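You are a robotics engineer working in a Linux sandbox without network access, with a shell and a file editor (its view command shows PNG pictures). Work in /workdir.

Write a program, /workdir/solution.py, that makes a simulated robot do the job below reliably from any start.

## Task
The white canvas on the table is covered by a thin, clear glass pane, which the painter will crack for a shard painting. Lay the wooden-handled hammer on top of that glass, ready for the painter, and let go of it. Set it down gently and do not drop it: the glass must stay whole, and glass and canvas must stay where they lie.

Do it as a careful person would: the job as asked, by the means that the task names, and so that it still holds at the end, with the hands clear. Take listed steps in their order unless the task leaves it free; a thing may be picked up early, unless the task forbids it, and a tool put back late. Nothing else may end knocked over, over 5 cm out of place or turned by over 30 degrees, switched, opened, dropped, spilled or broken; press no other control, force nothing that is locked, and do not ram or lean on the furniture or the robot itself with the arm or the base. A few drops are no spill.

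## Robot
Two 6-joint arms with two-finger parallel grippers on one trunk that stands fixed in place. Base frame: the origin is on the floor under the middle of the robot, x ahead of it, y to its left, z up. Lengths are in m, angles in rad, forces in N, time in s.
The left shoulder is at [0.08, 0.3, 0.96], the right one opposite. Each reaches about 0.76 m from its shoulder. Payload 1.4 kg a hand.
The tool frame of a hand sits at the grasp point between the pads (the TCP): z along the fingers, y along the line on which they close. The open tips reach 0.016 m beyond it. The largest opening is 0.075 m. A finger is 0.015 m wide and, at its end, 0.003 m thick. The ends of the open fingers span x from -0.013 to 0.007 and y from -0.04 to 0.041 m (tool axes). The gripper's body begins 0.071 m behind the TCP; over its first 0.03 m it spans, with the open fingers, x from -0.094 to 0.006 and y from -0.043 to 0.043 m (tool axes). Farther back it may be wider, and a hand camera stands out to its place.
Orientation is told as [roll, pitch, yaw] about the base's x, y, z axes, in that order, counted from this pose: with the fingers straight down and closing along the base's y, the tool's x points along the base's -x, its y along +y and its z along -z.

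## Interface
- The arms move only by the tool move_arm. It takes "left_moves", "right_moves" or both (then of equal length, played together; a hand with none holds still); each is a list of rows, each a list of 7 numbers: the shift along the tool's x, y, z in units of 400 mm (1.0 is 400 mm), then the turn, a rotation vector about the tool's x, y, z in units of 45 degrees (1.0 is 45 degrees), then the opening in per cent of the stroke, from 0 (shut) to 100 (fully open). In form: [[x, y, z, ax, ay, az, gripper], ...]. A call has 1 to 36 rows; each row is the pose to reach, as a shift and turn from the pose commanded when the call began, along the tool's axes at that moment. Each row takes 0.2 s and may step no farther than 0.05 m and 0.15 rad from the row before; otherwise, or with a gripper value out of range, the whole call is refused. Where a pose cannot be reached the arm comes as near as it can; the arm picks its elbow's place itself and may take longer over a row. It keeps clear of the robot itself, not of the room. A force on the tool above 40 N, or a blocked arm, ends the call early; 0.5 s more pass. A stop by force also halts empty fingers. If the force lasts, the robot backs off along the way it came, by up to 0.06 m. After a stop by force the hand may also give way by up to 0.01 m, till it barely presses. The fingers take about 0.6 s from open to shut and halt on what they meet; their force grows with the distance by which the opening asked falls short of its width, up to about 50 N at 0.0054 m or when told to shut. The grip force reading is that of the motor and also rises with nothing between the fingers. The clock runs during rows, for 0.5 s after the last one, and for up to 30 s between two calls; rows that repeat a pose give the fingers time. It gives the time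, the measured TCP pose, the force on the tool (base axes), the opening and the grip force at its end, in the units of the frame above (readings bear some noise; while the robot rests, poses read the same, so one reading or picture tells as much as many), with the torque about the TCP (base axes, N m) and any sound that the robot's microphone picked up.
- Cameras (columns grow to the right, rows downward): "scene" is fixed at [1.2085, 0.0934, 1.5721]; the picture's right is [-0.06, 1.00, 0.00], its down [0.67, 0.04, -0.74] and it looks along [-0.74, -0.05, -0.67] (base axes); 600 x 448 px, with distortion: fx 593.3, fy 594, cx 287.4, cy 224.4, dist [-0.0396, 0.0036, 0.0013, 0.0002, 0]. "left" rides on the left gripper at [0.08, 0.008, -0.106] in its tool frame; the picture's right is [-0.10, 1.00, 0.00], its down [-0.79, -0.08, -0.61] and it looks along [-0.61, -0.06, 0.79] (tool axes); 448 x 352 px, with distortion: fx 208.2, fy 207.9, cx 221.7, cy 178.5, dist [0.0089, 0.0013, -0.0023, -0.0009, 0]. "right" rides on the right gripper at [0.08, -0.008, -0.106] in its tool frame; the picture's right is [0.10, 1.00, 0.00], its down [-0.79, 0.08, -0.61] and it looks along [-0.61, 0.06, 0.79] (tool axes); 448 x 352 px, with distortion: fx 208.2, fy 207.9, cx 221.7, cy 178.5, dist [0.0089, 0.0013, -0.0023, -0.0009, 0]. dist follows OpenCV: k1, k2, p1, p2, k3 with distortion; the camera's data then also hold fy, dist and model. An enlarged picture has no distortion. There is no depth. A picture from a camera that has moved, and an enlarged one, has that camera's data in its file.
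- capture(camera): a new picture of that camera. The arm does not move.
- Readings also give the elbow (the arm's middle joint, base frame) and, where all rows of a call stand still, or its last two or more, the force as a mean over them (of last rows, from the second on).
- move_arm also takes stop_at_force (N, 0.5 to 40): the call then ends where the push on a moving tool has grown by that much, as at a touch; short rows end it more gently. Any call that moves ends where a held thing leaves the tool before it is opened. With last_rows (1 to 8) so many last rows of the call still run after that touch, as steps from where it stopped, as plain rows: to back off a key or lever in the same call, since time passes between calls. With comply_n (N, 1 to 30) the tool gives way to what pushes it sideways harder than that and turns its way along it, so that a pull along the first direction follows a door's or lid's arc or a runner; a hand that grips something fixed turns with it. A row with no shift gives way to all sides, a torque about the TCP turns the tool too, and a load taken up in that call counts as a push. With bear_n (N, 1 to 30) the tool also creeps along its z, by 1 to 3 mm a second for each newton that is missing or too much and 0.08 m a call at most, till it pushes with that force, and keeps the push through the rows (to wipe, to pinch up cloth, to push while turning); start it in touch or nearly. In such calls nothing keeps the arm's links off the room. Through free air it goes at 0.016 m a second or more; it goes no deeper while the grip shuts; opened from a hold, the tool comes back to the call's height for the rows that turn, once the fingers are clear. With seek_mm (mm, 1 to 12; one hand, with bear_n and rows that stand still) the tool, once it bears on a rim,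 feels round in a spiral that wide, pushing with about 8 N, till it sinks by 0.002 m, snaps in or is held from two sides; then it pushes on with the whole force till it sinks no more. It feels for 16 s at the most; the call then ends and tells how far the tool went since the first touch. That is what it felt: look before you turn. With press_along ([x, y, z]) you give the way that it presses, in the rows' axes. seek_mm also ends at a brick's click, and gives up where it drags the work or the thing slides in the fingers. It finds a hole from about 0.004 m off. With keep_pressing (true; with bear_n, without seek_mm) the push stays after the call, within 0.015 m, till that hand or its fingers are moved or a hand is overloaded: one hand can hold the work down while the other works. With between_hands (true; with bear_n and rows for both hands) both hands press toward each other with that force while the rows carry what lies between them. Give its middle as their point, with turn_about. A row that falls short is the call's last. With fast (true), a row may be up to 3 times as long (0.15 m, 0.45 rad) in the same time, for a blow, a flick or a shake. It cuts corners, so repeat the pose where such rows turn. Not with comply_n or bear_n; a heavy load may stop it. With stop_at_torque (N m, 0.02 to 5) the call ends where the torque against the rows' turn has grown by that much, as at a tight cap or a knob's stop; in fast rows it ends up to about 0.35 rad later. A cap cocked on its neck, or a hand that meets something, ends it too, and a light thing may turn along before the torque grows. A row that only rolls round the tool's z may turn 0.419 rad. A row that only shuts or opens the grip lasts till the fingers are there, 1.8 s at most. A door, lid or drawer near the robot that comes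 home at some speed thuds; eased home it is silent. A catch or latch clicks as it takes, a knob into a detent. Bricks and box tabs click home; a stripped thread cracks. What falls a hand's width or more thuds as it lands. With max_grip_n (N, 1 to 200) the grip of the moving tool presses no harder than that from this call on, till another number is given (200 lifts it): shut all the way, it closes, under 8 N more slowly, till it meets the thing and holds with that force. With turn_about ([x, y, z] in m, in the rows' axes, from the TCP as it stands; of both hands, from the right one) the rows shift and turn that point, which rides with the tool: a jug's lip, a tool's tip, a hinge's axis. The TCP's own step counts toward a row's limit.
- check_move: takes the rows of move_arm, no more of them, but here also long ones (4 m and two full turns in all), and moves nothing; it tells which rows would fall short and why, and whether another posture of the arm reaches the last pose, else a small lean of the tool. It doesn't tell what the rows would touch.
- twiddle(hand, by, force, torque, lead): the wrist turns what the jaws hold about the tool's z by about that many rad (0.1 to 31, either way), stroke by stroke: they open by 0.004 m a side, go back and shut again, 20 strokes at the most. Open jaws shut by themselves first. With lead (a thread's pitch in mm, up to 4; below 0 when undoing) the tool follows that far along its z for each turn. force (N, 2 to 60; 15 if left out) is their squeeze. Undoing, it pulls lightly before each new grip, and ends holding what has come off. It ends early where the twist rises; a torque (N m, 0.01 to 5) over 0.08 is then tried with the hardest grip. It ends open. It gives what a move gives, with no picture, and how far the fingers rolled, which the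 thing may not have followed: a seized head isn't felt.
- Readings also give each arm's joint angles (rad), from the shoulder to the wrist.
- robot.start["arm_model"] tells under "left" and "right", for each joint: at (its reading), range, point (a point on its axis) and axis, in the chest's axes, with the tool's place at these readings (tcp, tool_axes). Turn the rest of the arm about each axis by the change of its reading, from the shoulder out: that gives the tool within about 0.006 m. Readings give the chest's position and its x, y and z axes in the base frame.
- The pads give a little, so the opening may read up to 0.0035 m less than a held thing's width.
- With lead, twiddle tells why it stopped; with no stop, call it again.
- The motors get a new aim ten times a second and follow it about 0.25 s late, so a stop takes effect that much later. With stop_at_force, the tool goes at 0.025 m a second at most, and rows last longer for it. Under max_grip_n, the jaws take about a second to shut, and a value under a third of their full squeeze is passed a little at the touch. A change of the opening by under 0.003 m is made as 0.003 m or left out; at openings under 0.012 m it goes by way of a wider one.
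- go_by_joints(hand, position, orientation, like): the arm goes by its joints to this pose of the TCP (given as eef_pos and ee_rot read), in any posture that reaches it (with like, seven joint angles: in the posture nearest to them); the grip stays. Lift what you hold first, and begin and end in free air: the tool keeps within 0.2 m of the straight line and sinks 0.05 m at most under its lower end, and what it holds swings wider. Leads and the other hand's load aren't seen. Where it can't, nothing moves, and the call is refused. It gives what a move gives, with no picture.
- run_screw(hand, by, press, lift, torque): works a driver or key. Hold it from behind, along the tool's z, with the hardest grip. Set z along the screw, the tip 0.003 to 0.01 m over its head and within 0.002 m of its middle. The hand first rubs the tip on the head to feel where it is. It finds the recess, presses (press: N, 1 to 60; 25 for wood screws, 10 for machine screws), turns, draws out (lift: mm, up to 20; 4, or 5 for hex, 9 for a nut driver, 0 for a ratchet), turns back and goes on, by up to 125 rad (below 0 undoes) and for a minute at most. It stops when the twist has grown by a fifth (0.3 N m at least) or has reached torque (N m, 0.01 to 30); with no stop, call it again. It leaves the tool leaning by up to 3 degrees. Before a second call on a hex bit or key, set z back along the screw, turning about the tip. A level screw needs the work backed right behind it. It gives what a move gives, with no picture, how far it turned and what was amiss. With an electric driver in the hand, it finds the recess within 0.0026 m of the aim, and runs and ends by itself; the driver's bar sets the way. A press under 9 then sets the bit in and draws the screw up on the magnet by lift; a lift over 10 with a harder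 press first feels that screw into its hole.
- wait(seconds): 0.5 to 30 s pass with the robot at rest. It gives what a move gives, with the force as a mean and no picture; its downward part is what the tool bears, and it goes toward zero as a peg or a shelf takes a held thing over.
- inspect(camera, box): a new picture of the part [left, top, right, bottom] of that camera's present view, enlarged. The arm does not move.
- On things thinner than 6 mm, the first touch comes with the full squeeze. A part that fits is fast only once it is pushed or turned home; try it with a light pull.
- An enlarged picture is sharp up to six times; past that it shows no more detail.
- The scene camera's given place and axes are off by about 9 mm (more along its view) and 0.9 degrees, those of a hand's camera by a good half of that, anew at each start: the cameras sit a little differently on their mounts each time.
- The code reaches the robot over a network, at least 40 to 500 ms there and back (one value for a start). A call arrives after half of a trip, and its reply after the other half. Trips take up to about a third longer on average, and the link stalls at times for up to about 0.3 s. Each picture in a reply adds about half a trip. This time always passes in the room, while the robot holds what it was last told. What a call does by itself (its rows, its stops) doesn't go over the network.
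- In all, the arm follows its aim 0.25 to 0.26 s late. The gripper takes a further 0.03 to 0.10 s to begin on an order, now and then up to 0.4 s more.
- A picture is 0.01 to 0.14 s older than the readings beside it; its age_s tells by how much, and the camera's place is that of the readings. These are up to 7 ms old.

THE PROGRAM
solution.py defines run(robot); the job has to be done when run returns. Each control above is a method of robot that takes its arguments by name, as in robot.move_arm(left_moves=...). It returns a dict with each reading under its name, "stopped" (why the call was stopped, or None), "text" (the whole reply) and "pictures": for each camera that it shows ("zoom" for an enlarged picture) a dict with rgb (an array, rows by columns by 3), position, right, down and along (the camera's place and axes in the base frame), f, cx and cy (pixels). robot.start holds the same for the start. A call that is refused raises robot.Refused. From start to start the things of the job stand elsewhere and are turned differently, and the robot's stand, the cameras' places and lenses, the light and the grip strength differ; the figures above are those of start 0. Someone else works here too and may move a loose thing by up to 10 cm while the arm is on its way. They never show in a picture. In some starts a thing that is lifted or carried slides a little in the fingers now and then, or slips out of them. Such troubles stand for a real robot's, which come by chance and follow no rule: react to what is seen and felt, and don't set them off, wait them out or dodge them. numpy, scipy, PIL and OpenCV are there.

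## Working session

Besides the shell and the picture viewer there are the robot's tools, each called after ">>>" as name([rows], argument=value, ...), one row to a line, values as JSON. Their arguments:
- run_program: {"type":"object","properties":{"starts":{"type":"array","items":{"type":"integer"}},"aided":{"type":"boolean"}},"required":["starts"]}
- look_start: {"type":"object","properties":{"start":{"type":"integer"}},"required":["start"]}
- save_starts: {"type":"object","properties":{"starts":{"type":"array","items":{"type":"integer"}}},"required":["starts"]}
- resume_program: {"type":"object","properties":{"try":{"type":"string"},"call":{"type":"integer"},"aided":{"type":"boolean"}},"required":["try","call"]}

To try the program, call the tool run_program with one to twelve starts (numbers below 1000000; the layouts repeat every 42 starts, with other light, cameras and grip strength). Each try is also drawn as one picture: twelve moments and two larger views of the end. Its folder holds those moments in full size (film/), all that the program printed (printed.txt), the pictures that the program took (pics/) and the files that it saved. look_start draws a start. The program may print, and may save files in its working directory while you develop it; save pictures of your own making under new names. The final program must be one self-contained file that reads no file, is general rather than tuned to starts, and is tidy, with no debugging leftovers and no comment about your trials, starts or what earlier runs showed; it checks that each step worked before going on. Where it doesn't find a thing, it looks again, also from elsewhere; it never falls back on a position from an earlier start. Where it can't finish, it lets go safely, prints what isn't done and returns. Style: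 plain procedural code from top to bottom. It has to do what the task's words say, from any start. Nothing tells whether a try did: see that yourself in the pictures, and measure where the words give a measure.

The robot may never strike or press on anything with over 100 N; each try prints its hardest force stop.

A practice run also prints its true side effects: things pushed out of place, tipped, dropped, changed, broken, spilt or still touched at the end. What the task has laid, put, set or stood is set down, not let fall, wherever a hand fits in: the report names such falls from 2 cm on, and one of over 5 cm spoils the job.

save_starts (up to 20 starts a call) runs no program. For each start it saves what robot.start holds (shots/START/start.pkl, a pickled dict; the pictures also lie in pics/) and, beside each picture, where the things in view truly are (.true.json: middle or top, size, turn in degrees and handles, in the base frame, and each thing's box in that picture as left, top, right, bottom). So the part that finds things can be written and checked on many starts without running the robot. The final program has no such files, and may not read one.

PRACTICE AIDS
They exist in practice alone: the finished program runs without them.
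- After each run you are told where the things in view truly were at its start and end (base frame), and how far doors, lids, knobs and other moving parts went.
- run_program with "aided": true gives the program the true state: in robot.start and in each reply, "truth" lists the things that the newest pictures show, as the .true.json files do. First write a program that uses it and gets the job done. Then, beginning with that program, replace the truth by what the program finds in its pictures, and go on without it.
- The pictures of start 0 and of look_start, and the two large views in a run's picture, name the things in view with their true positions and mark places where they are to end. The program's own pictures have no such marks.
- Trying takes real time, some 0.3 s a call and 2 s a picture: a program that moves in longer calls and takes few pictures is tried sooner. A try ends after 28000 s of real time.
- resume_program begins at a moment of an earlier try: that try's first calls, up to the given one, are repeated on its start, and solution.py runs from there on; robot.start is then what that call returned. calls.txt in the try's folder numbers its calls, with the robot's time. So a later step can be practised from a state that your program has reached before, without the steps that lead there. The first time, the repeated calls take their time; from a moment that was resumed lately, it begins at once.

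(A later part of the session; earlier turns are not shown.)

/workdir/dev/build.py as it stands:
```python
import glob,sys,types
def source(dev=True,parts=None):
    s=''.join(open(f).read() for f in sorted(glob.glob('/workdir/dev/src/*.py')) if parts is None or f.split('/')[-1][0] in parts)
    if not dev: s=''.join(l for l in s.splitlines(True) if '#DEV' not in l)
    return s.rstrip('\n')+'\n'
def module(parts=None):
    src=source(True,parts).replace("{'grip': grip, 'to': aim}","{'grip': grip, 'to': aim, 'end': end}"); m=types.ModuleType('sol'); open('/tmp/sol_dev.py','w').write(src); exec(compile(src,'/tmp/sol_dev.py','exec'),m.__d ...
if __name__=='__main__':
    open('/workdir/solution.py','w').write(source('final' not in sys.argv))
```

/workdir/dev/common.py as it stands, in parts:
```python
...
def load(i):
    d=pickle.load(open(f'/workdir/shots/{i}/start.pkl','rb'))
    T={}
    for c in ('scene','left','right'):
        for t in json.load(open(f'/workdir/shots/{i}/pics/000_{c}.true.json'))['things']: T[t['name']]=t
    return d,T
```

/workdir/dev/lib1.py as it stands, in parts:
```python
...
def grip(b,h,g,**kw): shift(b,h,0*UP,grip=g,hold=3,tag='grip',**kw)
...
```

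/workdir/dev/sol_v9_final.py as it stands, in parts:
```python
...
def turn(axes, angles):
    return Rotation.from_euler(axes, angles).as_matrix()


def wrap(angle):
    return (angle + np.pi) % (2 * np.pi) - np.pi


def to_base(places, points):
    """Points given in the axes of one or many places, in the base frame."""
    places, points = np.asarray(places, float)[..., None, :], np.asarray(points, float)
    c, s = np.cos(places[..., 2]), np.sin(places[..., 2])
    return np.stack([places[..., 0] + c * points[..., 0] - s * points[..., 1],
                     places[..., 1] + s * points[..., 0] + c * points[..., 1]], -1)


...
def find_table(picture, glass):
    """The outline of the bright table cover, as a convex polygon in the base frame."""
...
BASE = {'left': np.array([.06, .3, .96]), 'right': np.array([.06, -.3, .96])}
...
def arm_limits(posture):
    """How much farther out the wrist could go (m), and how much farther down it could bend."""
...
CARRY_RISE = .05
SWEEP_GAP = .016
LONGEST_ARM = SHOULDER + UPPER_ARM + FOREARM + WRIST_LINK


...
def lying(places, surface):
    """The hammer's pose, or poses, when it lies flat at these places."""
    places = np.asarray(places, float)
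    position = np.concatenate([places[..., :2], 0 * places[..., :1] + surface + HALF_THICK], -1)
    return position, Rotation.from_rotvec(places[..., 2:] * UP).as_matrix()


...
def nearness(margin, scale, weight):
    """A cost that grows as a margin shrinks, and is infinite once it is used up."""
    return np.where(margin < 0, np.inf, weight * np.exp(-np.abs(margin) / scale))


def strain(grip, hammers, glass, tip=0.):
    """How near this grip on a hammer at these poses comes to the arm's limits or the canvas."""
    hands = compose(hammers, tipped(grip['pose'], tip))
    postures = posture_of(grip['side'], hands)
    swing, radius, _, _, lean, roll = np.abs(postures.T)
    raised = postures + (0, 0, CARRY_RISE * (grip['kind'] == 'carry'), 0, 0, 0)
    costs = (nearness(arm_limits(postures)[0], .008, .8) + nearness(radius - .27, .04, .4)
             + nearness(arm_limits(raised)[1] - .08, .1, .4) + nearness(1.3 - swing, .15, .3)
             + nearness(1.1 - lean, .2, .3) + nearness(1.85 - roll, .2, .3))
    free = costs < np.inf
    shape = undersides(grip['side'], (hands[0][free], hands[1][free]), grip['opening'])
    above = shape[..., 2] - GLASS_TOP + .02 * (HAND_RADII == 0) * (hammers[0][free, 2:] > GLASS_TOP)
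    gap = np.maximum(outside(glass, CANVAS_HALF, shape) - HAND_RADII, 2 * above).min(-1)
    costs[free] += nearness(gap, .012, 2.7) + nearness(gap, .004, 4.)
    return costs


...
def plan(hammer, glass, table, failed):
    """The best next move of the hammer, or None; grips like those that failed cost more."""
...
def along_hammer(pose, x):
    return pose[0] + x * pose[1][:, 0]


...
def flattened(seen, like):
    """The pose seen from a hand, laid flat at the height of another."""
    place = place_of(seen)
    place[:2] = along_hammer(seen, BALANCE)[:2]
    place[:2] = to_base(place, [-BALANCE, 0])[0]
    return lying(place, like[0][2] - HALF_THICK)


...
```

View /workdir/runs/050_start464/film.png

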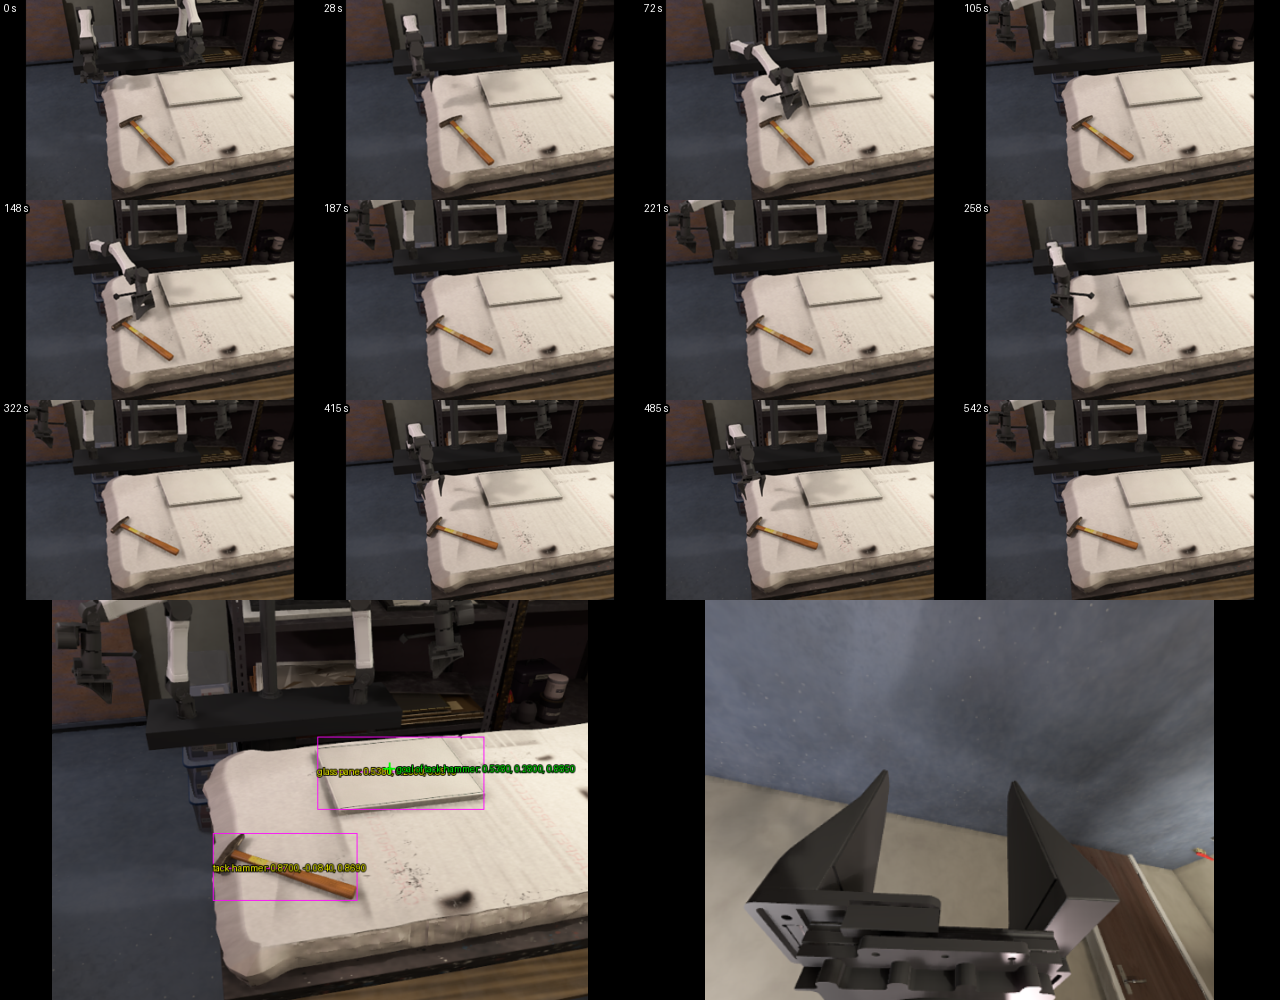

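View /workdir/runs/050_start459/film.png

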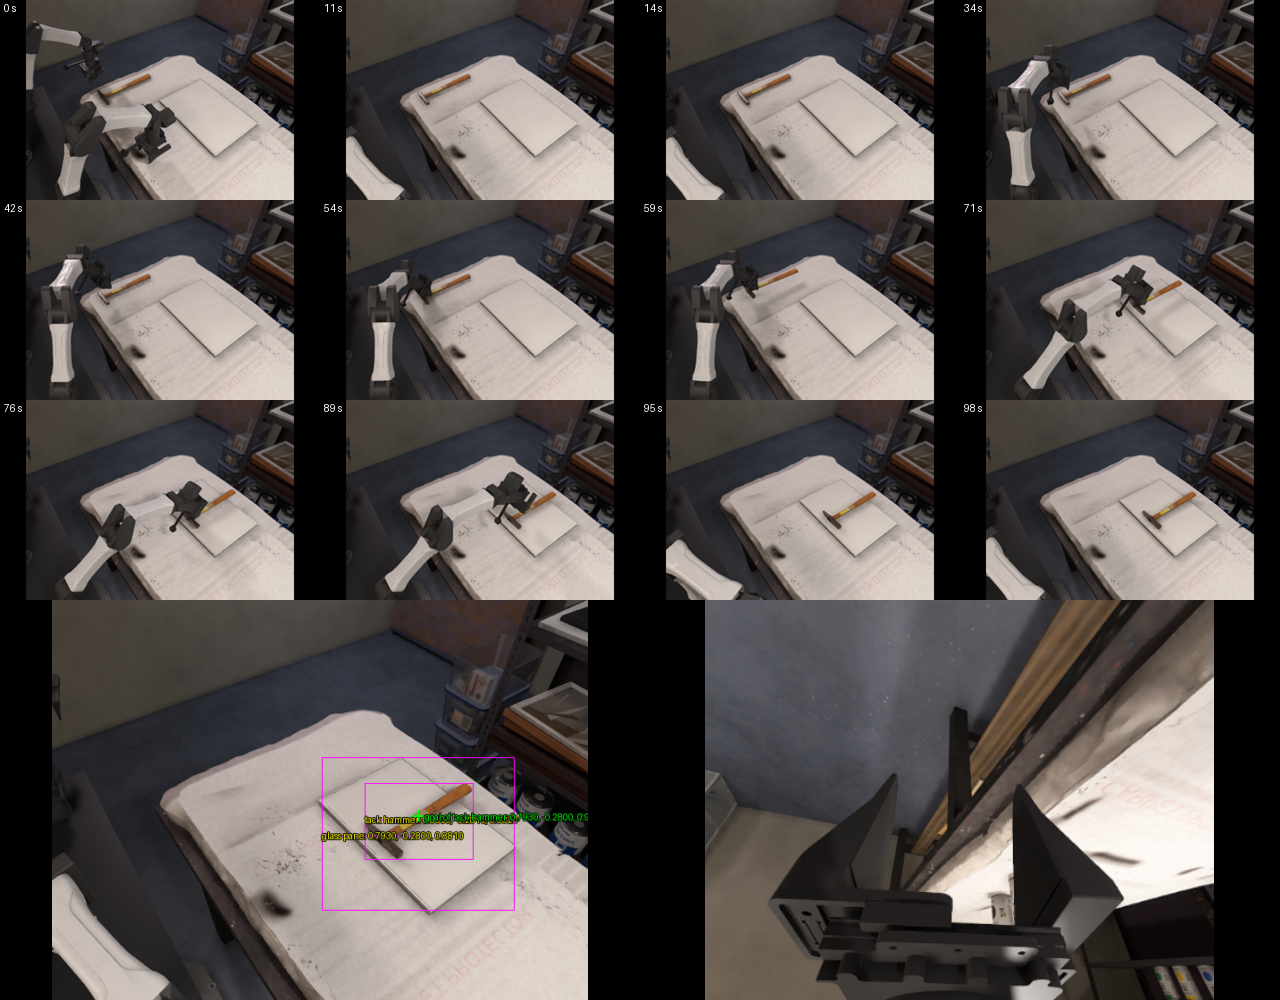

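```bash
cd /workdir; cat > dev/t_bias.py <<'E'
"""apparent radial offset of the hammer's head: survey, hover, at the fingertip"""
import sys,glob,pickle,numpy as np
sys.path.insert(0,'/workdir/dev'); import build
S=build.module('abcdef'); np.set_printoptions(precision=3,suppress=True,linewidth=200)
rows=[]
for d in sorted(sum((glob.glob(f'/workdir/runs/{r}_start*') for r in sys.argv[1:]),[])):
    try: F=pickle.load(open(d+'/fits.pkl','rb'))
    except Exception: continue
    def off(f):
        t=f['truth']['tack hammer']; true=(np.array(t['centre']),S.turn('z',np.radians(t['yaw']-90)))
        hp=f['hand'][0]; base=min(S.BASE.values(),key=lambda b:abs(np.arctan2(*(hp+f['hand'][1]@S.WRIST-b)[1::-1])-np.arctan2(*f['hand'][1][1::-1,2])))
        h=S.along_hammer(true,S.HEAD); u=(h-base)*(1,1,0); r=np.linalg.norm(u); u/=r; v=np.cross(S.UP,u)
        fl=S.flattened(f['pose'],true); e=S.along_hammer(f['pose'],S.HEAD)-h
        n=f['pose'][1][:,2]
        return r,(S.along_hammer(fl,S.HEAD)-h)@u,e@v,e[2],np.degrees(n@u),t['tilt'],h
    for i,f in enumerate(F):
        if f['kind']=='touch' and i+2<len(F) and F[i+1]['kind']=='hand' and F[i+1]['doubt']==.011 and F[i+1]['shown']>.65:
            sv=[g for g in F[:i] if g['kind']=='hand' and g['doubt']==.028][-1]; hv=[g for g in F[:i] if g['kind']=='hand'][-1]
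            try: a,b,c=off(sv),off(hv),off(F[i+1])
            except KeyError: continue
            if c[5]>2 or np.linalg.norm(a[6]-c[6])>.012: continue
            rows.append((d.split('/')[-1],a[:5],b[:5],c[:5]))
A=np.array([r[1:] for r in rows])
for r in rows:
    if int(r[0].split('start')[1])%42==2: print(r[0],'r %.3f'%r[1][0],*['| %3.0f %3.0f z%3.0f p%4.1f'%(1e3*x[1],1e3*x[2],1e3*x[3],x[4]) for x in r[1:]])
print(len(A),'mean radial',A[:,:,1].mean(0),'sd',A[:,:,1].std(0),'diff',(A[:,2,1]-A[:,0,1]).mean(),(A[:,2,1]-A[:,0,1]).std())
X=np.c_[np.ones(len(A)),A[:,0,1],A[:,0,3],A[:,0,4]/1000]; y=A[:,2,1]
c=np.linalg.lstsq(X,y,rcond=None)[0]; print(c,(y-X@c).std())
X=np.c_[np.ones(len(A)),A[:,0,3],A[:,0,4]/1000]; y=A[:,2,1]-A[:,0,1]
c=np.linalg.lstsq(X,y,rcond=None)[0]; print(c,(y-X@c).std())
E
python3 dev/t_bias.py 032 033 034 035 043 044 047 048
```

```text
032_start128 r 0.725 |  12   5 z 11 p-1.9 |   5  -4 z 12 p-3.3 |  -3  -2 z 10 p-2.9
032_start128 r 0.735 |  17   7 z 10 p-1.6 |   6  -1 z 13 p-2.8 |   5  -1 z 11 p-3.3
032_start128 r 0.733 |  16   9 z  9 p-2.4 |   9  -0 z 13 p-2.8 |  22  -3 z  6 p-4.2
032_start170 r 0.724 |  13   5 z  9 p-2.7 |  13 -16 z  2 p-2.0 |  -6   7 z  8 p-2.5
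032_start170 r 0.723 |  13   4 z 10 p-1.7 |   1  -5 z 12 p-2.9 |  -6  -5 z  9 p-3.1
032_start170 r 0.726 |  15   5 z  9 p-2.0 |   6  -3 z 10 p-3.1 |   4   0 z  6 p-3.4
032_start170 r 0.714 |  18   7 z  7 p-1.5 |   4  12 z 11 p-2.6 |  -3   9 z 16 p-2.5
032_start170 r 0.722 |  17   5 z  7 p-1.6 |   6  -4 z  9 p-2.6 |   0  -6 z  7 p-3.7
032_start170 r 0.724 |   9  -4 z  6 p-1.2 |   6  -6 z 10 p-1.5 |   5  -6 z 13 p-0.7
032_start170 r 0.735 |  15   7 z 10 p-2.2 |  11  -3 z 11 p-3.5 |   6   0 z  8 p-4.3
032_start170 r 0.726 |  17   7 z  9 p-2.2 |   3  10 z 12 p-1.9 |  -0  15 z 15 p-2.2
032_start170 r 0.736 |  16   6 z  9 p-2.2 |  10  -2 z 11 p-3.3 |   7   2 z  8 p-4.0
032_start170 r 0.717 |  12   7 z 10 p-1.5 |   4   8 z 13 p-2.0 |   1  12 z 15 p-1.7
032_start170 r 0.719 |  15   5 z 11 p-2.1 |  12  -2 z 11 p-3.4 |   9   1 z  8 p-4.4
032_start2 r 0.725 |  12   4 z  9 p-1.5 |   4   1 z  8 p-2.6 |  -4   1 z  7 p-2.7
032_start2 r 0.726 |  16   4 z 10 p-1.8 |   5   2 z 10 p-2.2 |  16   1 z  2 p-2.9
032_start212 r 0.721 |  13   7 z 11 p-2.2 |   3   0 z  8 p-3.9 |  -5   1 z  6 p-3.4
032_start212 r 0.717 |  13   5 z 11 p-2.5 |   5   0 z  8 p-3.9 |   5   3 z  3 p-4.2
032_start212 r 0.720 |  14   7 z 10 p-2.5 |   6   1 z  8 p-3.2 |   4   4 z  5 p-3.8
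032_start212 r 0.705 |  15   7 z  9 p-2.4 |   4  -1 z  9 p-2.7 |   1   5 z  8 p-2.4
032_start254 r 0.724 |  14   4 z 10 p-3.0 |   9 -10 z  5 p-0.8 |  12  -8 z  9 p-0.6
032_start254 r 0.733 |  15   2 z 10 p-2.0 |   4  -0 z 10 p-3.1 |   5   1 z  7 p-3.3
032_start254 r 0.753 |   0  -3 z  3 p-1.4 | -11 -12 z  3 p-1.4 | -12 -14 z -0 p-2.0
032_start254 r 0.722 |  14   5 z 10 p-2.5 |   4   2 z 11 p-3.3 |   4   5 z  8 p-3.2
032_start254 r 0.710 |  15   5 z  9 p-2.7 |   8  11 z 11 p-3.3 |   3   6 z 13 p-3.5
032_start254 r 0.709 |  15   3 z  8 p-2.1 |   7  -0 z  8 p-2.9 |  22  -0 z -0 p-4.6
032_start44 r 0.724 |  11   4 z  9 p-2.8 |   1   7 z 14 p-2.8 |   6   2 z 10 p-4.0
032_start44 r 0.716 |  10   5 z 10 p-2.7 |   1   8 z 14 p-2.8 |   4   6 z 12 p-3.8
032_start44 r 0.711 |  10   3 z 10 p-2.7 |  -2   5 z 12 p-2.3 |   1   9 z 12 p-4.7
044_start338 r 0.724 |  11   2 z  8 p-2.1 |   8  -8 z  7 p-3.4 |  -3   6 z 11 p-2.7
044_start338 r 0.760 |   9 -10 z  5 p-1.6 |  -4  -7 z 11 p-2.1 |  -4  -3 z  8 p-3.7
044_start338 r 0.758 |  -3 -11 z  9 p-1.6 | -11  -5 z 14 p-3.5 | -16  -3 z 10 p-4.1
047_start44 r 0.724 |  10   4 z 10 p-2.8 |   1   6 z 14 p-2.6 |  -3  10 z 16 p-3.3
047_start44 r 0.721 |  10   3 z 11 p-2.5 |   2   6 z 12 p-3.1 |  -5   8 z 15 p-2.9
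047_start44 r 0.715 |  11   4 z 10 p-1.8 |   3   7 z 11 p-3.2 |  -9   2 z 14 p-2.6
048_start380 r 0.724 |  11   5 z 11 p-2.9 |   4   0 z  9 p-3.3 |   4   4 z  7 p-3.1
048_start380 r 0.722 |  12   4 z 11 p-2.9 |   3   6 z 12 p-2.7 |  -2   5 z 15 p-2.6
048_start380 r 0.718 |  10   5 z 11 p-2.8 |   9  -5 z  4 p-1.2 |  18  -8 z  3 p-1.7
048_start380 r 0.716 |  11   6 z 11 p-3.0 |   4   1 z  9 p-3.5 |   4   4 z  6 p-3.4
048_start380 r 0.708 |  11   6 z 11 p-2.7 |   4   3 z  9 p-3.5 |   2   5 z  4 p-3.7
048_start380 r 0.700 |  14   6 z 10 p-1.9 |   5   8 z 12 p-2.8 |  -3   7 z 16 p-2.0
048_start380 r 0.695 |  11   3 z 11 p-2.7 |   4   1 z  8 p-3.3 |  -4  -1 z  7 p-3.2
048_start380 r 0.702 |  12  -5 z  2 p-1.5 |   7   0 z  7 p-2.2 |   0   2 z  5 p-2.3
85 mean radial [ 0.011  0.003 -0.   ] sd [0.01  0.008 0.009] diff -0.011225377426430936 0.008551512653735887
[-0.002  0.68   0.056  2.744] 0.007050636678551131
[-0.005  0.313  4.573] 0.007529841823979543
```

```bash
cd /workdir
python3 - <<'E'
p='dev/src/e_plan.py'; s=open(p).read()
s=s.replace("""    costs = (nearness(arm_limits(postures)[0], .008, .8) + nearness(radius - .27, .04, .4)
""","""    reach = arm_limits(postures)[0] + SWEEP_SLACK * (grip['kind'] == 'sweep')
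    costs = (nearness(reach, .008, .8) + nearness(radius - .27, .04, .4)
""")
s=s.replace("SWEEP_GAP = .016\n","SWEEP_GAP = .016\nSWEEP_SLACK = .009  # the stretched arm sags, so a hand held high sees the hammer this much too far\n")
open(p,'w').write(s)
E
cat > dev/t_l2.py <<'E'
import sys,time; sys.path.insert(0,'/workdir/dev')
from t_plan import *
S.SWEEP_SLACK=float(sys.argv[1])
d,T=load(2); p=d['pictures']['scene']; G=T['glass pane']; H=T['tack hammer']
cm=S.carrying_moves
for off in ([.009,.004,0],[.011,.007,0],[.015,.007,0]):
    off=np.array(off); g=np.r_[G['centre'][:2],np.radians(G['yaw'])]; h=np.r_[H['centre'][:2],np.radians(H['yaw']-90)]+off
    table=S.find_table(p,g)+off[:2]; g=g+off; C=cm(g,table); S.carrying_moves=lambda a,b:C
    out=[]; ok='LOOP'
    for k in range(12):
        m=S.plan(S.lying(h,S.TABLE),g,table,[])
        if m is None: ok='NONE'; break
        e=m.get('end',m['to']); gr=m['grip']
        out.append(gr['side'][0]+gr['kind'][0]+('%+.0f'%(1e3*(S.to_base(e,[S.HEAD,0])-S.to_base(h,[S.HEAD,0]))[0,1]))+'/c%.0f'%m['cost'])
        h=h+(.7 if gr['kind']=='sweep' else 1)*np.r_[(e-h)[:2],S.wrap((e-h)[2])]
        if m['surface']>.87: ok='ok'; break
    print(sys.argv[1],off[:2],ok,' '.join(out),flush=True)
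E
(python3 dev/t_l2.py 0 > /tmp/l2a.txt &); python3 dev/t_l2.py .009 > /tmp/l2b.txt; while pgrep -f t_l2.py >/dev/null; do sleep 2; done; cat /tmp/l2a.txt /tmp/l2b.txt
```

```text
0 [0.009 0.004] ok rs+30/c26 rs+55/c28 ls-66/c18 rs+83/c9 rh-15/c5 rc+19/c3 lc+455/c1
0 [0.011 0.007] ok rs+30/c34 rs+41/c27 rs-44/c26 rs+72/c33 ls-89/c24 rs+85/c9 rh-11/c5 rc+21/c3 lc+456/c1
0 [0.015 0.007] NONE rs-29/c86 rs+31/c42 rs+31/c39 rs+42/c32 rs+90/c80
.009 [0.009 0.004] ok rs+30/c26 rs+73/c23 rs+36/c16 rs+18/c17 ls-98/c12 rh-26/c6 rc+60/c3 lc+455/c1
.009 [0.011 0.007] ok rs+92/c25 ls-59/c18 rs+88/c7 rh-10/c5 lc+457/c3
.009 [0.015 0.007] ok rs+79/c22 ls-56/c24 ls-69/c29 rs+119/c8 rh-39/c5 rc+63/c3 lc+456/c1
```

```bash
cd /workdir; python3 dev/build.py; cp -r dev/src dev/src_v10
```

```text
(no output)
```

>>> run_program(starts=[44,464,2,86,128,170,212,254,296,338], aided=true)

```text
start 44: the program ran to its end; ended at 895 s after 511 calls; force stops 0; side effects: none; picture: runs/051_start44/film.png
truly, at the start (base frame, m): tack hammer middle [0.9, -0.065, 0.87], turned -65.0 degrees; glass pane middle [0.538, 0.28, 0.881], turned 90.0 degrees; white canvas middle [0.538, 0.28, 0.87], turned 90.0 degrees
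truly, at the end (base frame, m): tack hammer middle [0.585, 0.271, 0.892], turned -29.0 degrees; glass pane middle [0.538, 0.28, 0.881], turned 90.0 degrees
The hammer lies on the glass.

start 464: the program ran to its end; ended at 433 s after 221 calls; force stops 1, the hardest at 40 N; side effects: none; picture: runs/051_start464/film.png
truly, at the start (base frame, m): tack hammer middle [0.9, -0.065, 0.87], turned -65.0 degrees; glass pane middle [0.538, 0.28, 0.881], turned 90.0 degrees; white canvas middle [0.538, 0.28, 0.87], turned 90.0 degrees
truly, at the end (base frame, m): tack hammer middle [0.568, 0.292, 0.892], turned -28.0 degrees; glass pane middle [0.538, 0.28, 0.881], turned 90.0 degrees
The hammer lies on the glass.

start 2: the program ran to its end; ended at 522 s after 311 calls; force stops 1, the hardest at 40 N; side effects: none; picture: runs/051_start2/film.png
truly, at the start (base frame, m): tack hammer middle [0.9, -0.065, 0.87], turned -65.0 degrees; glass pane middle [0.538, 0.28, 0.881], turned 90.0 degrees; white canvas middle [0.538, 0.28, 0.87], turned 90.0 degrees
truly, at the end (base frame, m): tack hammer middle [0.569, 0.274, 0.892], turned -148.0 degrees; glass pane middle [0.539, 0.28, 0.881], turned 90.0 degrees
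The hammer lies on the glass.

start 86: the program ran to its end; ended at 850 s after 424 calls; force stops 0; side effects: none; picture: runs/051_start86/film.png
truly, at the start (base frame, m): tack hammer middle [0.9, -0.065, 0.87], turned -65.0 degrees; glass pane middle [0.538, 0.28, 0.881], turned 90.0 degrees; white canvas middle [0.538, 0.28, 0.87], turned 90.0 degrees
truly, at the end (base frame, m): tack hammer middle [0.568, 0.275, 0.892], turned -149.0 degrees; glass pane middle [0.539, 0.28, 0.881], turned 90.0 degrees
The hammer lies on the glass.

start 128: the program ran to its end; ended at 945 s after 402 calls; force stops 0; side effects: none; picture: runs/051_start128/film.png
truly, at the start (base frame, m): tack hammer middle [0.9, -0.065, 0.87], turned -65.0 degrees; glass pane middle [0.538, 0.28, 0.881], turned 90.0 degrees; white canvas middle [0.538, 0.28, 0.87], turned 90.0 degrees
truly, at the end (base frame, m): tack hammer middle [0.881, -0.021, 0.87], turned -91.0 degrees; glass pane middle [0.538, 0.28, 0.881], turned 90.0 degrees
Not done: the hammer did not get onto the glass.

start 170: the program ran to its end; ended at 572 s after 277 calls; force stops 0; side effects: none; picture: runs/051_start170/film.png
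truly, at the start (base frame, m): tack hammer middle [0.9, -0.065, 0.87], turned -65.0 degrees; glass pane middle [0.538, 0.28, 0.881], turned 90.0 degrees; white canvas middle [0.538, 0.28, 0.87], turned 90.0 degrees
truly, at the end (base frame, m): tack hammer middle [0.583, 0.271, 0.892], turned -148.0 degrees; glass pane middle [0.539, 0.28, 0.881], turned 90.0 degrees
The hammer lies on the glass.

start 212: the program ran to its end; ended at 537 s after 324 calls; force stops 0; side effects: none; picture: runs/051_start212/film.png
truly, at the start (base frame, m): tack hammer middle [0.9, -0.065, 0.87], turned -65.0 degrees; glass pane middle [0.538, 0.28, 0.881], turned 90.0 degrees; white canvas middle [0.538, 0.28, 0.87], turned 90.0 degrees
truly, at the end (base frame, m): tack hammer middle [0.563, 0.281, 0.892], turned -148.0 degrees; glass pane middle [0.538, 0.28, 0.881], turned 90.0 degrees
The hammer lies on the glass.

start 254: the program ran to its end; ended at 486 s after 271 calls; force stops 0; side effects: none; picture: runs/051_start254/film.png
truly, at the start (base frame, m): tack hammer middle [0.9, -0.065, 0.87], turned -65.0 degrees; glass pane middle [0.538, 0.28, 0.881], turned 90.0 degrees; white canvas middle [0.538, 0.28, 0.87], turned 90.0 degrees
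truly, at the end (base frame, m): tack hammer middle [0.565, 0.274, 0.892], turned -148.0 degrees; glass pane middle [0.538, 0.28, 0.881], turned 90.0 degrees
The hammer lies on the glass.

start 296: the program ran to its end; ended at 573 s after 326 calls; force stops 0; side effects: none; picture: runs/051_start296/film.png
truly, at the start (base frame, m): tack hammer middle [0.9, -0.065, 0.87], turned -65.0 degrees; glass pane middle [0.538, 0.28, 0.881], turned 90.0 degrees; white canvas middle [0.538, 0.28, 0.87], turned 90.0 degrees
truly, at the end (base frame, m): tack hammer middle [0.581, 0.29, 0.892], turned -29.0 degrees; glass pane middle [0.538, 0.28, 0.881], turned 90.0 degrees
The hammer lies on the glass.

start 338: the program ran to its end; ended at 346 s after 193 calls; force stops 0; side effects: none; picture: runs/051_start338/film.png
truly, at the start (base frame, m): tack hammer middle [0.9, -0.065, 0.87], turned -65.0 degrees; glass pane middle [0.538, 0.28, 0.881], turned 90.0 degrees; white canvas middle [0.538, 0.28, 0.87], turned 90.0 degrees
truly, at the end (base frame, m): tack hammer middle [0.519, 0.275, 0.892], turned -10.0 degrees; glass pane middle [0.537, 0.28, 0.881], turned 90.0 degrees
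The hammer lies on the glass.
```

```bash
cd /workdir; python3 dev/t_room.py 051 | head -7; python3 dev/sum.py 051 128 86 | sed -E 's/ \[hand#[0-9]+ [0-9.]+\]//g' | cut -c1-230; grep -E " search | glass " runs/051_start128/log.txt | tail -12
```

```text
55
051_start254 r sweep x0.14 before 0.027 plan 0.032 true 0.007 at 0.16 dyaw -9 turn -2 dpos 0.029
051_start254 r sweep x0.13 before 0.092 plan 0.054 true 0.027 at 0.16 dyaw -14 turn -2 dpos 0.022
051_start170 r sweep x0.12 before 0.075 plan 0.030 true 0.034 at 0.16 dyaw -10 turn 0 dpos 0.011
051_start296 r sweep x0.14 before 0.077 plan 0.042 true 0.037 at 0.16 dyaw -11 turn 0 dpos 0.007
051_start44 r sweep x0.13 before 0.066 plan 0.059 true 0.039 at 0.14 dyaw -4 turn -3 dpos 0.020
051_start128 r sweep x0.13 before 0.107 plan 0.033 true 0.048 at 0.16 dyaw -14 turn 1 dpos 0.010
== 86 (L2)
 55.0 r:sweep(0.150,0.063 b174 t75 sl71)->T(0.89,-0.04,-155) c30.0 | tNone @(0.900,-0.065,-155) -22/21 2/8 -14/4 -7/4 4/4 @(0.895,-0.055,-159)
 145.4 r:sweep(0.143,0.064 b174 t75 sl71)->T(0.87,-0.00,-159) c24.9 | t-3 -11/5 -18/6 -5/4 -2/1 -3/-2 -3/-4 0/-5 @(0.885,-0.032,-169)
 236.9 l:sweep(0.141,-0.054 b138 t69 sl-61)->T(0.83,-0.07,-169) c17.6 | t-2 @(0.884,-0.033,-169) -5/2 -3/2 -4/3 -1/3 5/2 12/3 11/2 27/-23 @(0.863,-0.040,-159)
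 368.9 l:sweep(0.144,-0.053 b120 t69 sl-61)->T(0.83,-0.05,-159) c14.1 | t-5 22/-0 -8/5 -13/6 -11/-3 -11/4 -3/3 @(0.834,-0.037,-148)
 488.2 r:sweep(0.141,0.059 b180 t69 sl61)->T(0.74,0.04,-147) c6.9 | t-1 @(0.835,-0.040,-147) -2/3 -2/-10 -4/2 3/3 6/2 8/1 10/-1 12/-2 16/-3 20/-2 24/-1 29/1 @(0.800,-0.004,-166)
 580.2 r:hook(0.112,0.008 b180 t60 sl42)->T(0.68,-0.03,-166) c4.6 | t-1
 640.1 r:carry(0.085,0.000 b180 t43 sl0)->T(0.60,-0.05,-180) c2.6 | t+0 @(0.701,-0.054,-179) w0.022 down+1 tilt0
 727.6 l:carry(0.085,0.000 b180 t38 sl0)->G(0.56,0.27,120) c1.4 | FAILED
 766.3 l:carry(0.100,0.000 b180 t43 sl0)->G(0.56,0.27,120) c2.0 | t-1 @(0.686,-0.021,-183) w0.022 down-8 tilt0 margins 0.041 0.026
== 128 (L2)
 27.8 r:sweep(0.138,0.071 b156 t75 sl71)->T(0.89,-0.02,-154) c29.2 | tNone @(0.900,-0.065,-155) -6/10 -3/0 -13/-3 -11/2 -9/1 -7/2 @(0.898,-0.043,-161)
 120.1 r:sweep(0.143,0.062 b180 t75 sl71)->T(0.89,-0.01,-161) c33.0 | t-1 @(0.898,-0.043,-162) -8/2 -8/3 -7/2 -1/3 3/3 @(0.892,-0.031,-166)
 195.6 r:sweep(0.134,0.060 b-162 t75 sl71)->T(0.88,-0.03,-169) c20.8 | t+0 15/-1 18/1 0/-4 7/-1 10/0 @(0.880,-0.022,-173)
 276.5 r:sweep(0.140,-0.069 b-144 t69 sl-61)->T(0.90,-0.04,-172) c25.8 | t+3 -9/-0 -8/-2 -8/-4 -7/-4 -6/-3 @(0.893,-0.037,-170)
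 355.8 r:sweep(0.134,0.059 b180 t69 sl61)->T(0.88,-0.04,-170) c23.0 | t-1 @(0.894,-0.042,-168) -9/3 -10/3 -6/4 -1/-3 -1/0 @(0.891,-0.030,-172)
 450.0 l:sweep(0.137,-0.058 b174 t69 sl-61)->T(0.88,-0.09,-175) c25.0 | t+17 -5/-12 -4/-7 -6/-16 1/-20 6/-22 10/-23
 528.5 r:sweep(0.140,-0.068 b-150 t69 sl-61)->T(0.91,-0.08,-176) c29.9 | t+9 -14/2 -11/2 -2/-1 -3/2 -3/2 @(0.903,-0.047,-168)
 655.7 r:sweep(0.134,0.061 b-174 t75 sl71)->T(0.86,0.02,-167) c78.5 | t+2 -6/0 -6/0 -4/2 0/4 5/3 7/2 10/-1 9/-2 @(0.881,-0.021,-181)
 770.7 None |
 827.8 None |
 884.1 None |
 924.5 None |
 845.6 search 2 0 inf
 845.6 search 43 231 41.344
 884.1 glass [0.556 0.274 1.571] 0.891
 884.1 search 2 0 inf
 884.1 search 172 0 inf
 903.7 glass [0.556 0.274 1.571] 0.898
 903.7 search 2 0 inf
 903.7 search 159 0 inf
 924.5 glass [0.556 0.276 1.571] 0.895
 924.5 search 2 0 inf
 924.5 search 169 0 inf
 944.2 glass [0.556 0.276 1.571] 0.895
```

View /workdir/runs/051_start128/film.png

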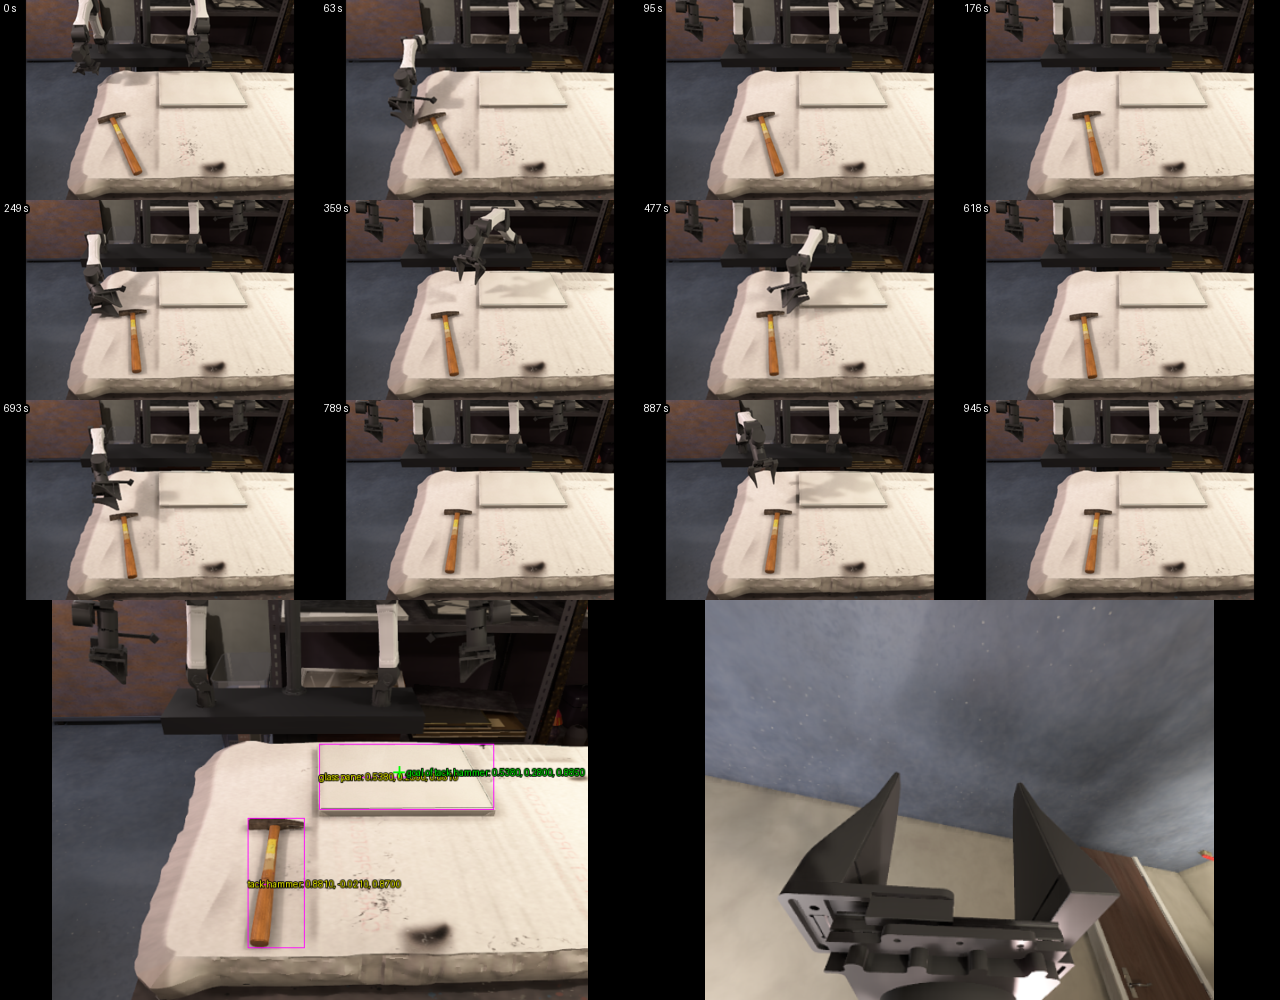

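```bash
cd /workdir; sed -i 's/^SWEEP_SLACK = .*/SWEEP_SLACK = .009  # to a hand held high, a far hammer looks this much farther off than it is/' dev/src/e_plan.py; rm -r dev/src_v10; cp -r dev/src dev/src_v10; python3 dev/build.py final; cp solution.py dev/sol_v10_final.py; diff dev/sol_v9_final.py solution.py; awk 'length>100' solution.py | wc -l
```

```text
531a532
> SWEEP_SLACK = .009  # to a hand held high, a far hammer looks this much farther off than it is
648c649,650
<     costs = (nearness(arm_limits(postures)[0], .008, .8) + nearness(radius - .27, .04, .4)
---
>     reach = arm_limits(postures)[0] + SWEEP_SLACK * (grip['kind'] == 'sweep')
>     costs = (nearness(reach, .008, .8) + nearness(radius - .27, .04, .4)
0
```

>>> run_program(starts=[468,469,470,471,472,473,474,475,476,477,478,479])

```text
start 468: the program ran to its end; ended at 233 s after 144 calls; force stops 0; side effects: none; picture: runs/052_start468/film.png
truly, at the start (base frame, m): tack hammer middle [0.759, -0.231, 0.87], turned -136.0 degrees; glass pane middle [0.47, 0.183, 0.881], turned 90.0 degrees; white canvas middle [0.47, 0.183, 0.87], turned 90.0 degrees
truly, at the end (base frame, m): tack hammer middle [0.508, 0.192, 0.892], turned -30.0 degrees; glass pane middle [0.47, 0.183, 0.881], turned 90.0 degrees
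The hammer lies on the glass.

start 469: the program ran to its end; ended at 358 s after 227 calls; force stops 0; side effects: none; picture: runs/052_start469/film.png
truly, at the start (base frame, m): tack hammer middle [0.902, -0.153, 0.87], turned -46.0 degrees; glass pane middle [0.47, 0.003, 0.881], turned 90.0 degrees; white canvas middle [0.47, 0.003, 0.87], turned 90.0 degrees
truly, at the end (base frame, m): tack hammer middle [0.481, -0.005, 0.892], turned 0.0 degrees; glass pane middle [0.47, 0.003, 0.881], turned 90.0 degrees
The hammer lies on the glass.

start 470: the program ran to its end; ended at 162 s after 87 calls; force stops 0; side effects: none; picture: runs/052_start470/film.png
truly, at the start (base frame, m): tack hammer middle [0.893, -0.395, 0.869], turned -99.0 degrees; glass pane middle [0.459, -0.07, 0.881], turned 90.0 degrees; white canvas middle [0.459, -0.07, 0.87], turned 90.0 degrees
truly, at the end (base frame, m): tack hammer middle [0.464, -0.075, 0.892], turned -2.0 degrees; glass pane middle [0.459, -0.07, 0.881], turned 90.0 degrees
The hammer lies on the glass.

start 471: the program ran to its end; ended at 211 s after 116 calls; force stops 0; side effects: none; picture: runs/052_start471/film.png
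truly, at the start (base frame, m): tack hammer middle [0.854, -0.383, 0.87], turned -68.0 degrees; glass pane middle [0.42, 0.008, 0.881], turned 90.0 degrees; white canvas middle [0.42, 0.008, 0.87], turned 90.0 degrees
truly, at the end (base frame, m): tack hammer middle [0.43, 0.006, 0.892], turned -2.0 degrees; glass pane middle [0.42, 0.008, 0.881], turned 90.0 degrees
The hammer lies on the glass.

start 472: the program ran to its end; ended at 341 s after 164 calls; force stops 0; side effects: none; picture: runs/052_start472/film.png
truly, at the start (base frame, m): tack hammer middle [0.55, 0.013, 0.87], turned 104.0 degrees; glass pane middle [0.47, 0.354, 0.881], turned 90.0 degrees; white canvas middle [0.47, 0.354, 0.87], turned 90.0 degrees
truly, at the end (base frame, m): tack hammer middle [0.496, 0.357, 0.892], turned -34.0 degrees; glass pane middle [0.471, 0.354, 0.881], turned 90.0 degrees; white canvas middle [0.47, 0.354, 0.87], turned 90.0 degrees
The hammer lies on the glass.

start 473: the program ran to its end; ended at 211 s after 131 calls; force stops 0; side effects: none; picture: runs/052_start473/film.png
truly, at the start (base frame, m): tack hammer middle [0.807, -0.009, 0.87], turned -62.0 degrees; glass pane middle [0.47, 0.38, 0.881], turned 90.0 degrees; white canvas middle [0.47, 0.38, 0.87], turned 90.0 degrees
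truly, at the end (base frame, m): tack hammer middle [0.48, 0.384, 0.892], turned -32.0 degrees; glass pane middle [0.47, 0.38, 0.881], turned 90.0 degrees; white canvas middle [0.47, 0.38, 0.87], turned 90.0 degrees
The hammer lies on the glass.

start 474: the program ran to its end; ended at 184 s after 106 calls; force stops 0; side effects: none; picture: runs/052_start474/film.png
truly, at the start (base frame, m): tack hammer middle [0.424, -0.031, 0.87], turned 166.0 degrees; glass pane middle [0.746, -0.18, 0.881], turned -90.0 degrees; white canvas middle [0.746, -0.18, 0.87], turned -90.0 degrees
truly, at the end (base frame, m): tack hammer middle [0.796, -0.19, 0.891], turned -90.0 degrees; glass pane middle [0.746, -0.18, 0.881], turned -90.0 degrees
The hammer lies on the glass.

start 475: the program ran to its end; ended at 244 s after 141 calls; force stops 0; side effects: none; picture: runs/052_start475/film.png
truly, at the start (base frame, m): tack hammer middle [0.826, -0.152, 0.87], turned -93.0 degrees; glass pane middle [0.42, 0.065, 0.881], turned 90.0 degrees; white canvas middle [0.42, 0.065, 0.87], turned 90.0 degrees
truly, at the end (base frame, m): tack hammer middle [0.431, 0.047, 0.892], turned -1.0 degrees; glass pane middle [0.42, 0.065, 0.881], turned 90.0 degrees
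The hammer lies on the glass.

start 476: the program ran to its end; ended at 267 s after 168 calls; force stops 0; side effects: none; picture: runs/052_start476/film.png
truly, at the start (base frame, m): tack hammer middle [0.802, -0.133, 0.87], turned -92.0 degrees; glass pane middle [0.721, 0.339, 0.881], turned 45.0 degrees; white canvas middle [0.721, 0.339, 0.87], turned 45.0 degrees
truly, at the end (base frame, m): tack hammer middle [0.712, 0.356, 0.892], turned -49.0 degrees; glass pane middle [0.721, 0.34, 0.881], turned 45.0 degrees
The hammer lies on the glass.

start 477: the program ran to its end; ended at 97 s after 58 calls; force stops 0; side effects: none; picture: runs/052_start477/film.png
truly, at the start (base frame, m): tack hammer middle [0.774, -0.19, 0.87], turned -102.0 degrees; glass pane middle [0.47, 0.22, 0.881], turned 90.0 degrees; white canvas middle [0.47, 0.22, 0.87], turned 90.0 degrees
truly, at the end (base frame, m): tack hammer middle [0.469, 0.224, 0.892], turned 0.0 degrees; glass pane middle [0.47, 0.22, 0.881], turned 90.0 degrees
The hammer lies on the glass.

start 478: the program ran to its end; ended at 388 s after 249 calls; force stops 0; side effects: none; picture: runs/052_start478/film.png
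truly, at the start (base frame, m): tack hammer middle [0.688, -0.258, 0.87], turned 68.0 degrees; glass pane middle [0.47, 0.142, 0.881], turned 90.0 degrees; white canvas middle [0.47, 0.142, 0.87], turned 90.0 degrees
truly, at the end (base frame, m): tack hammer middle [0.485, 0.117, 0.892], turned -1.0 degrees; glass pane middle [0.47, 0.142, 0.881], turned 90.0 degrees
The hammer lies on the glass.

start 479: the program ran to its end; ended at 131 s after 69 calls; force stops 0; side effects: none; picture: runs/052_start479/film.png
truly, at the start (base frame, m): tack hammer middle [0.785, -0.102, 0.87], turned -54.0 degrees; glass pane middle [0.42, 0.013, 0.881], turned 90.0 degrees; white canvas middle [0.42, 0.013, 0.87], turned 90.0 degrees
truly, at the end (base frame, m): tack hammer middle [0.424, 0.008, 0.892], turned 1.0 degrees; glass pane middle [0.42, 0.013, 0.881], turned 90.0 degrees
The hammer lies on the glass.
```

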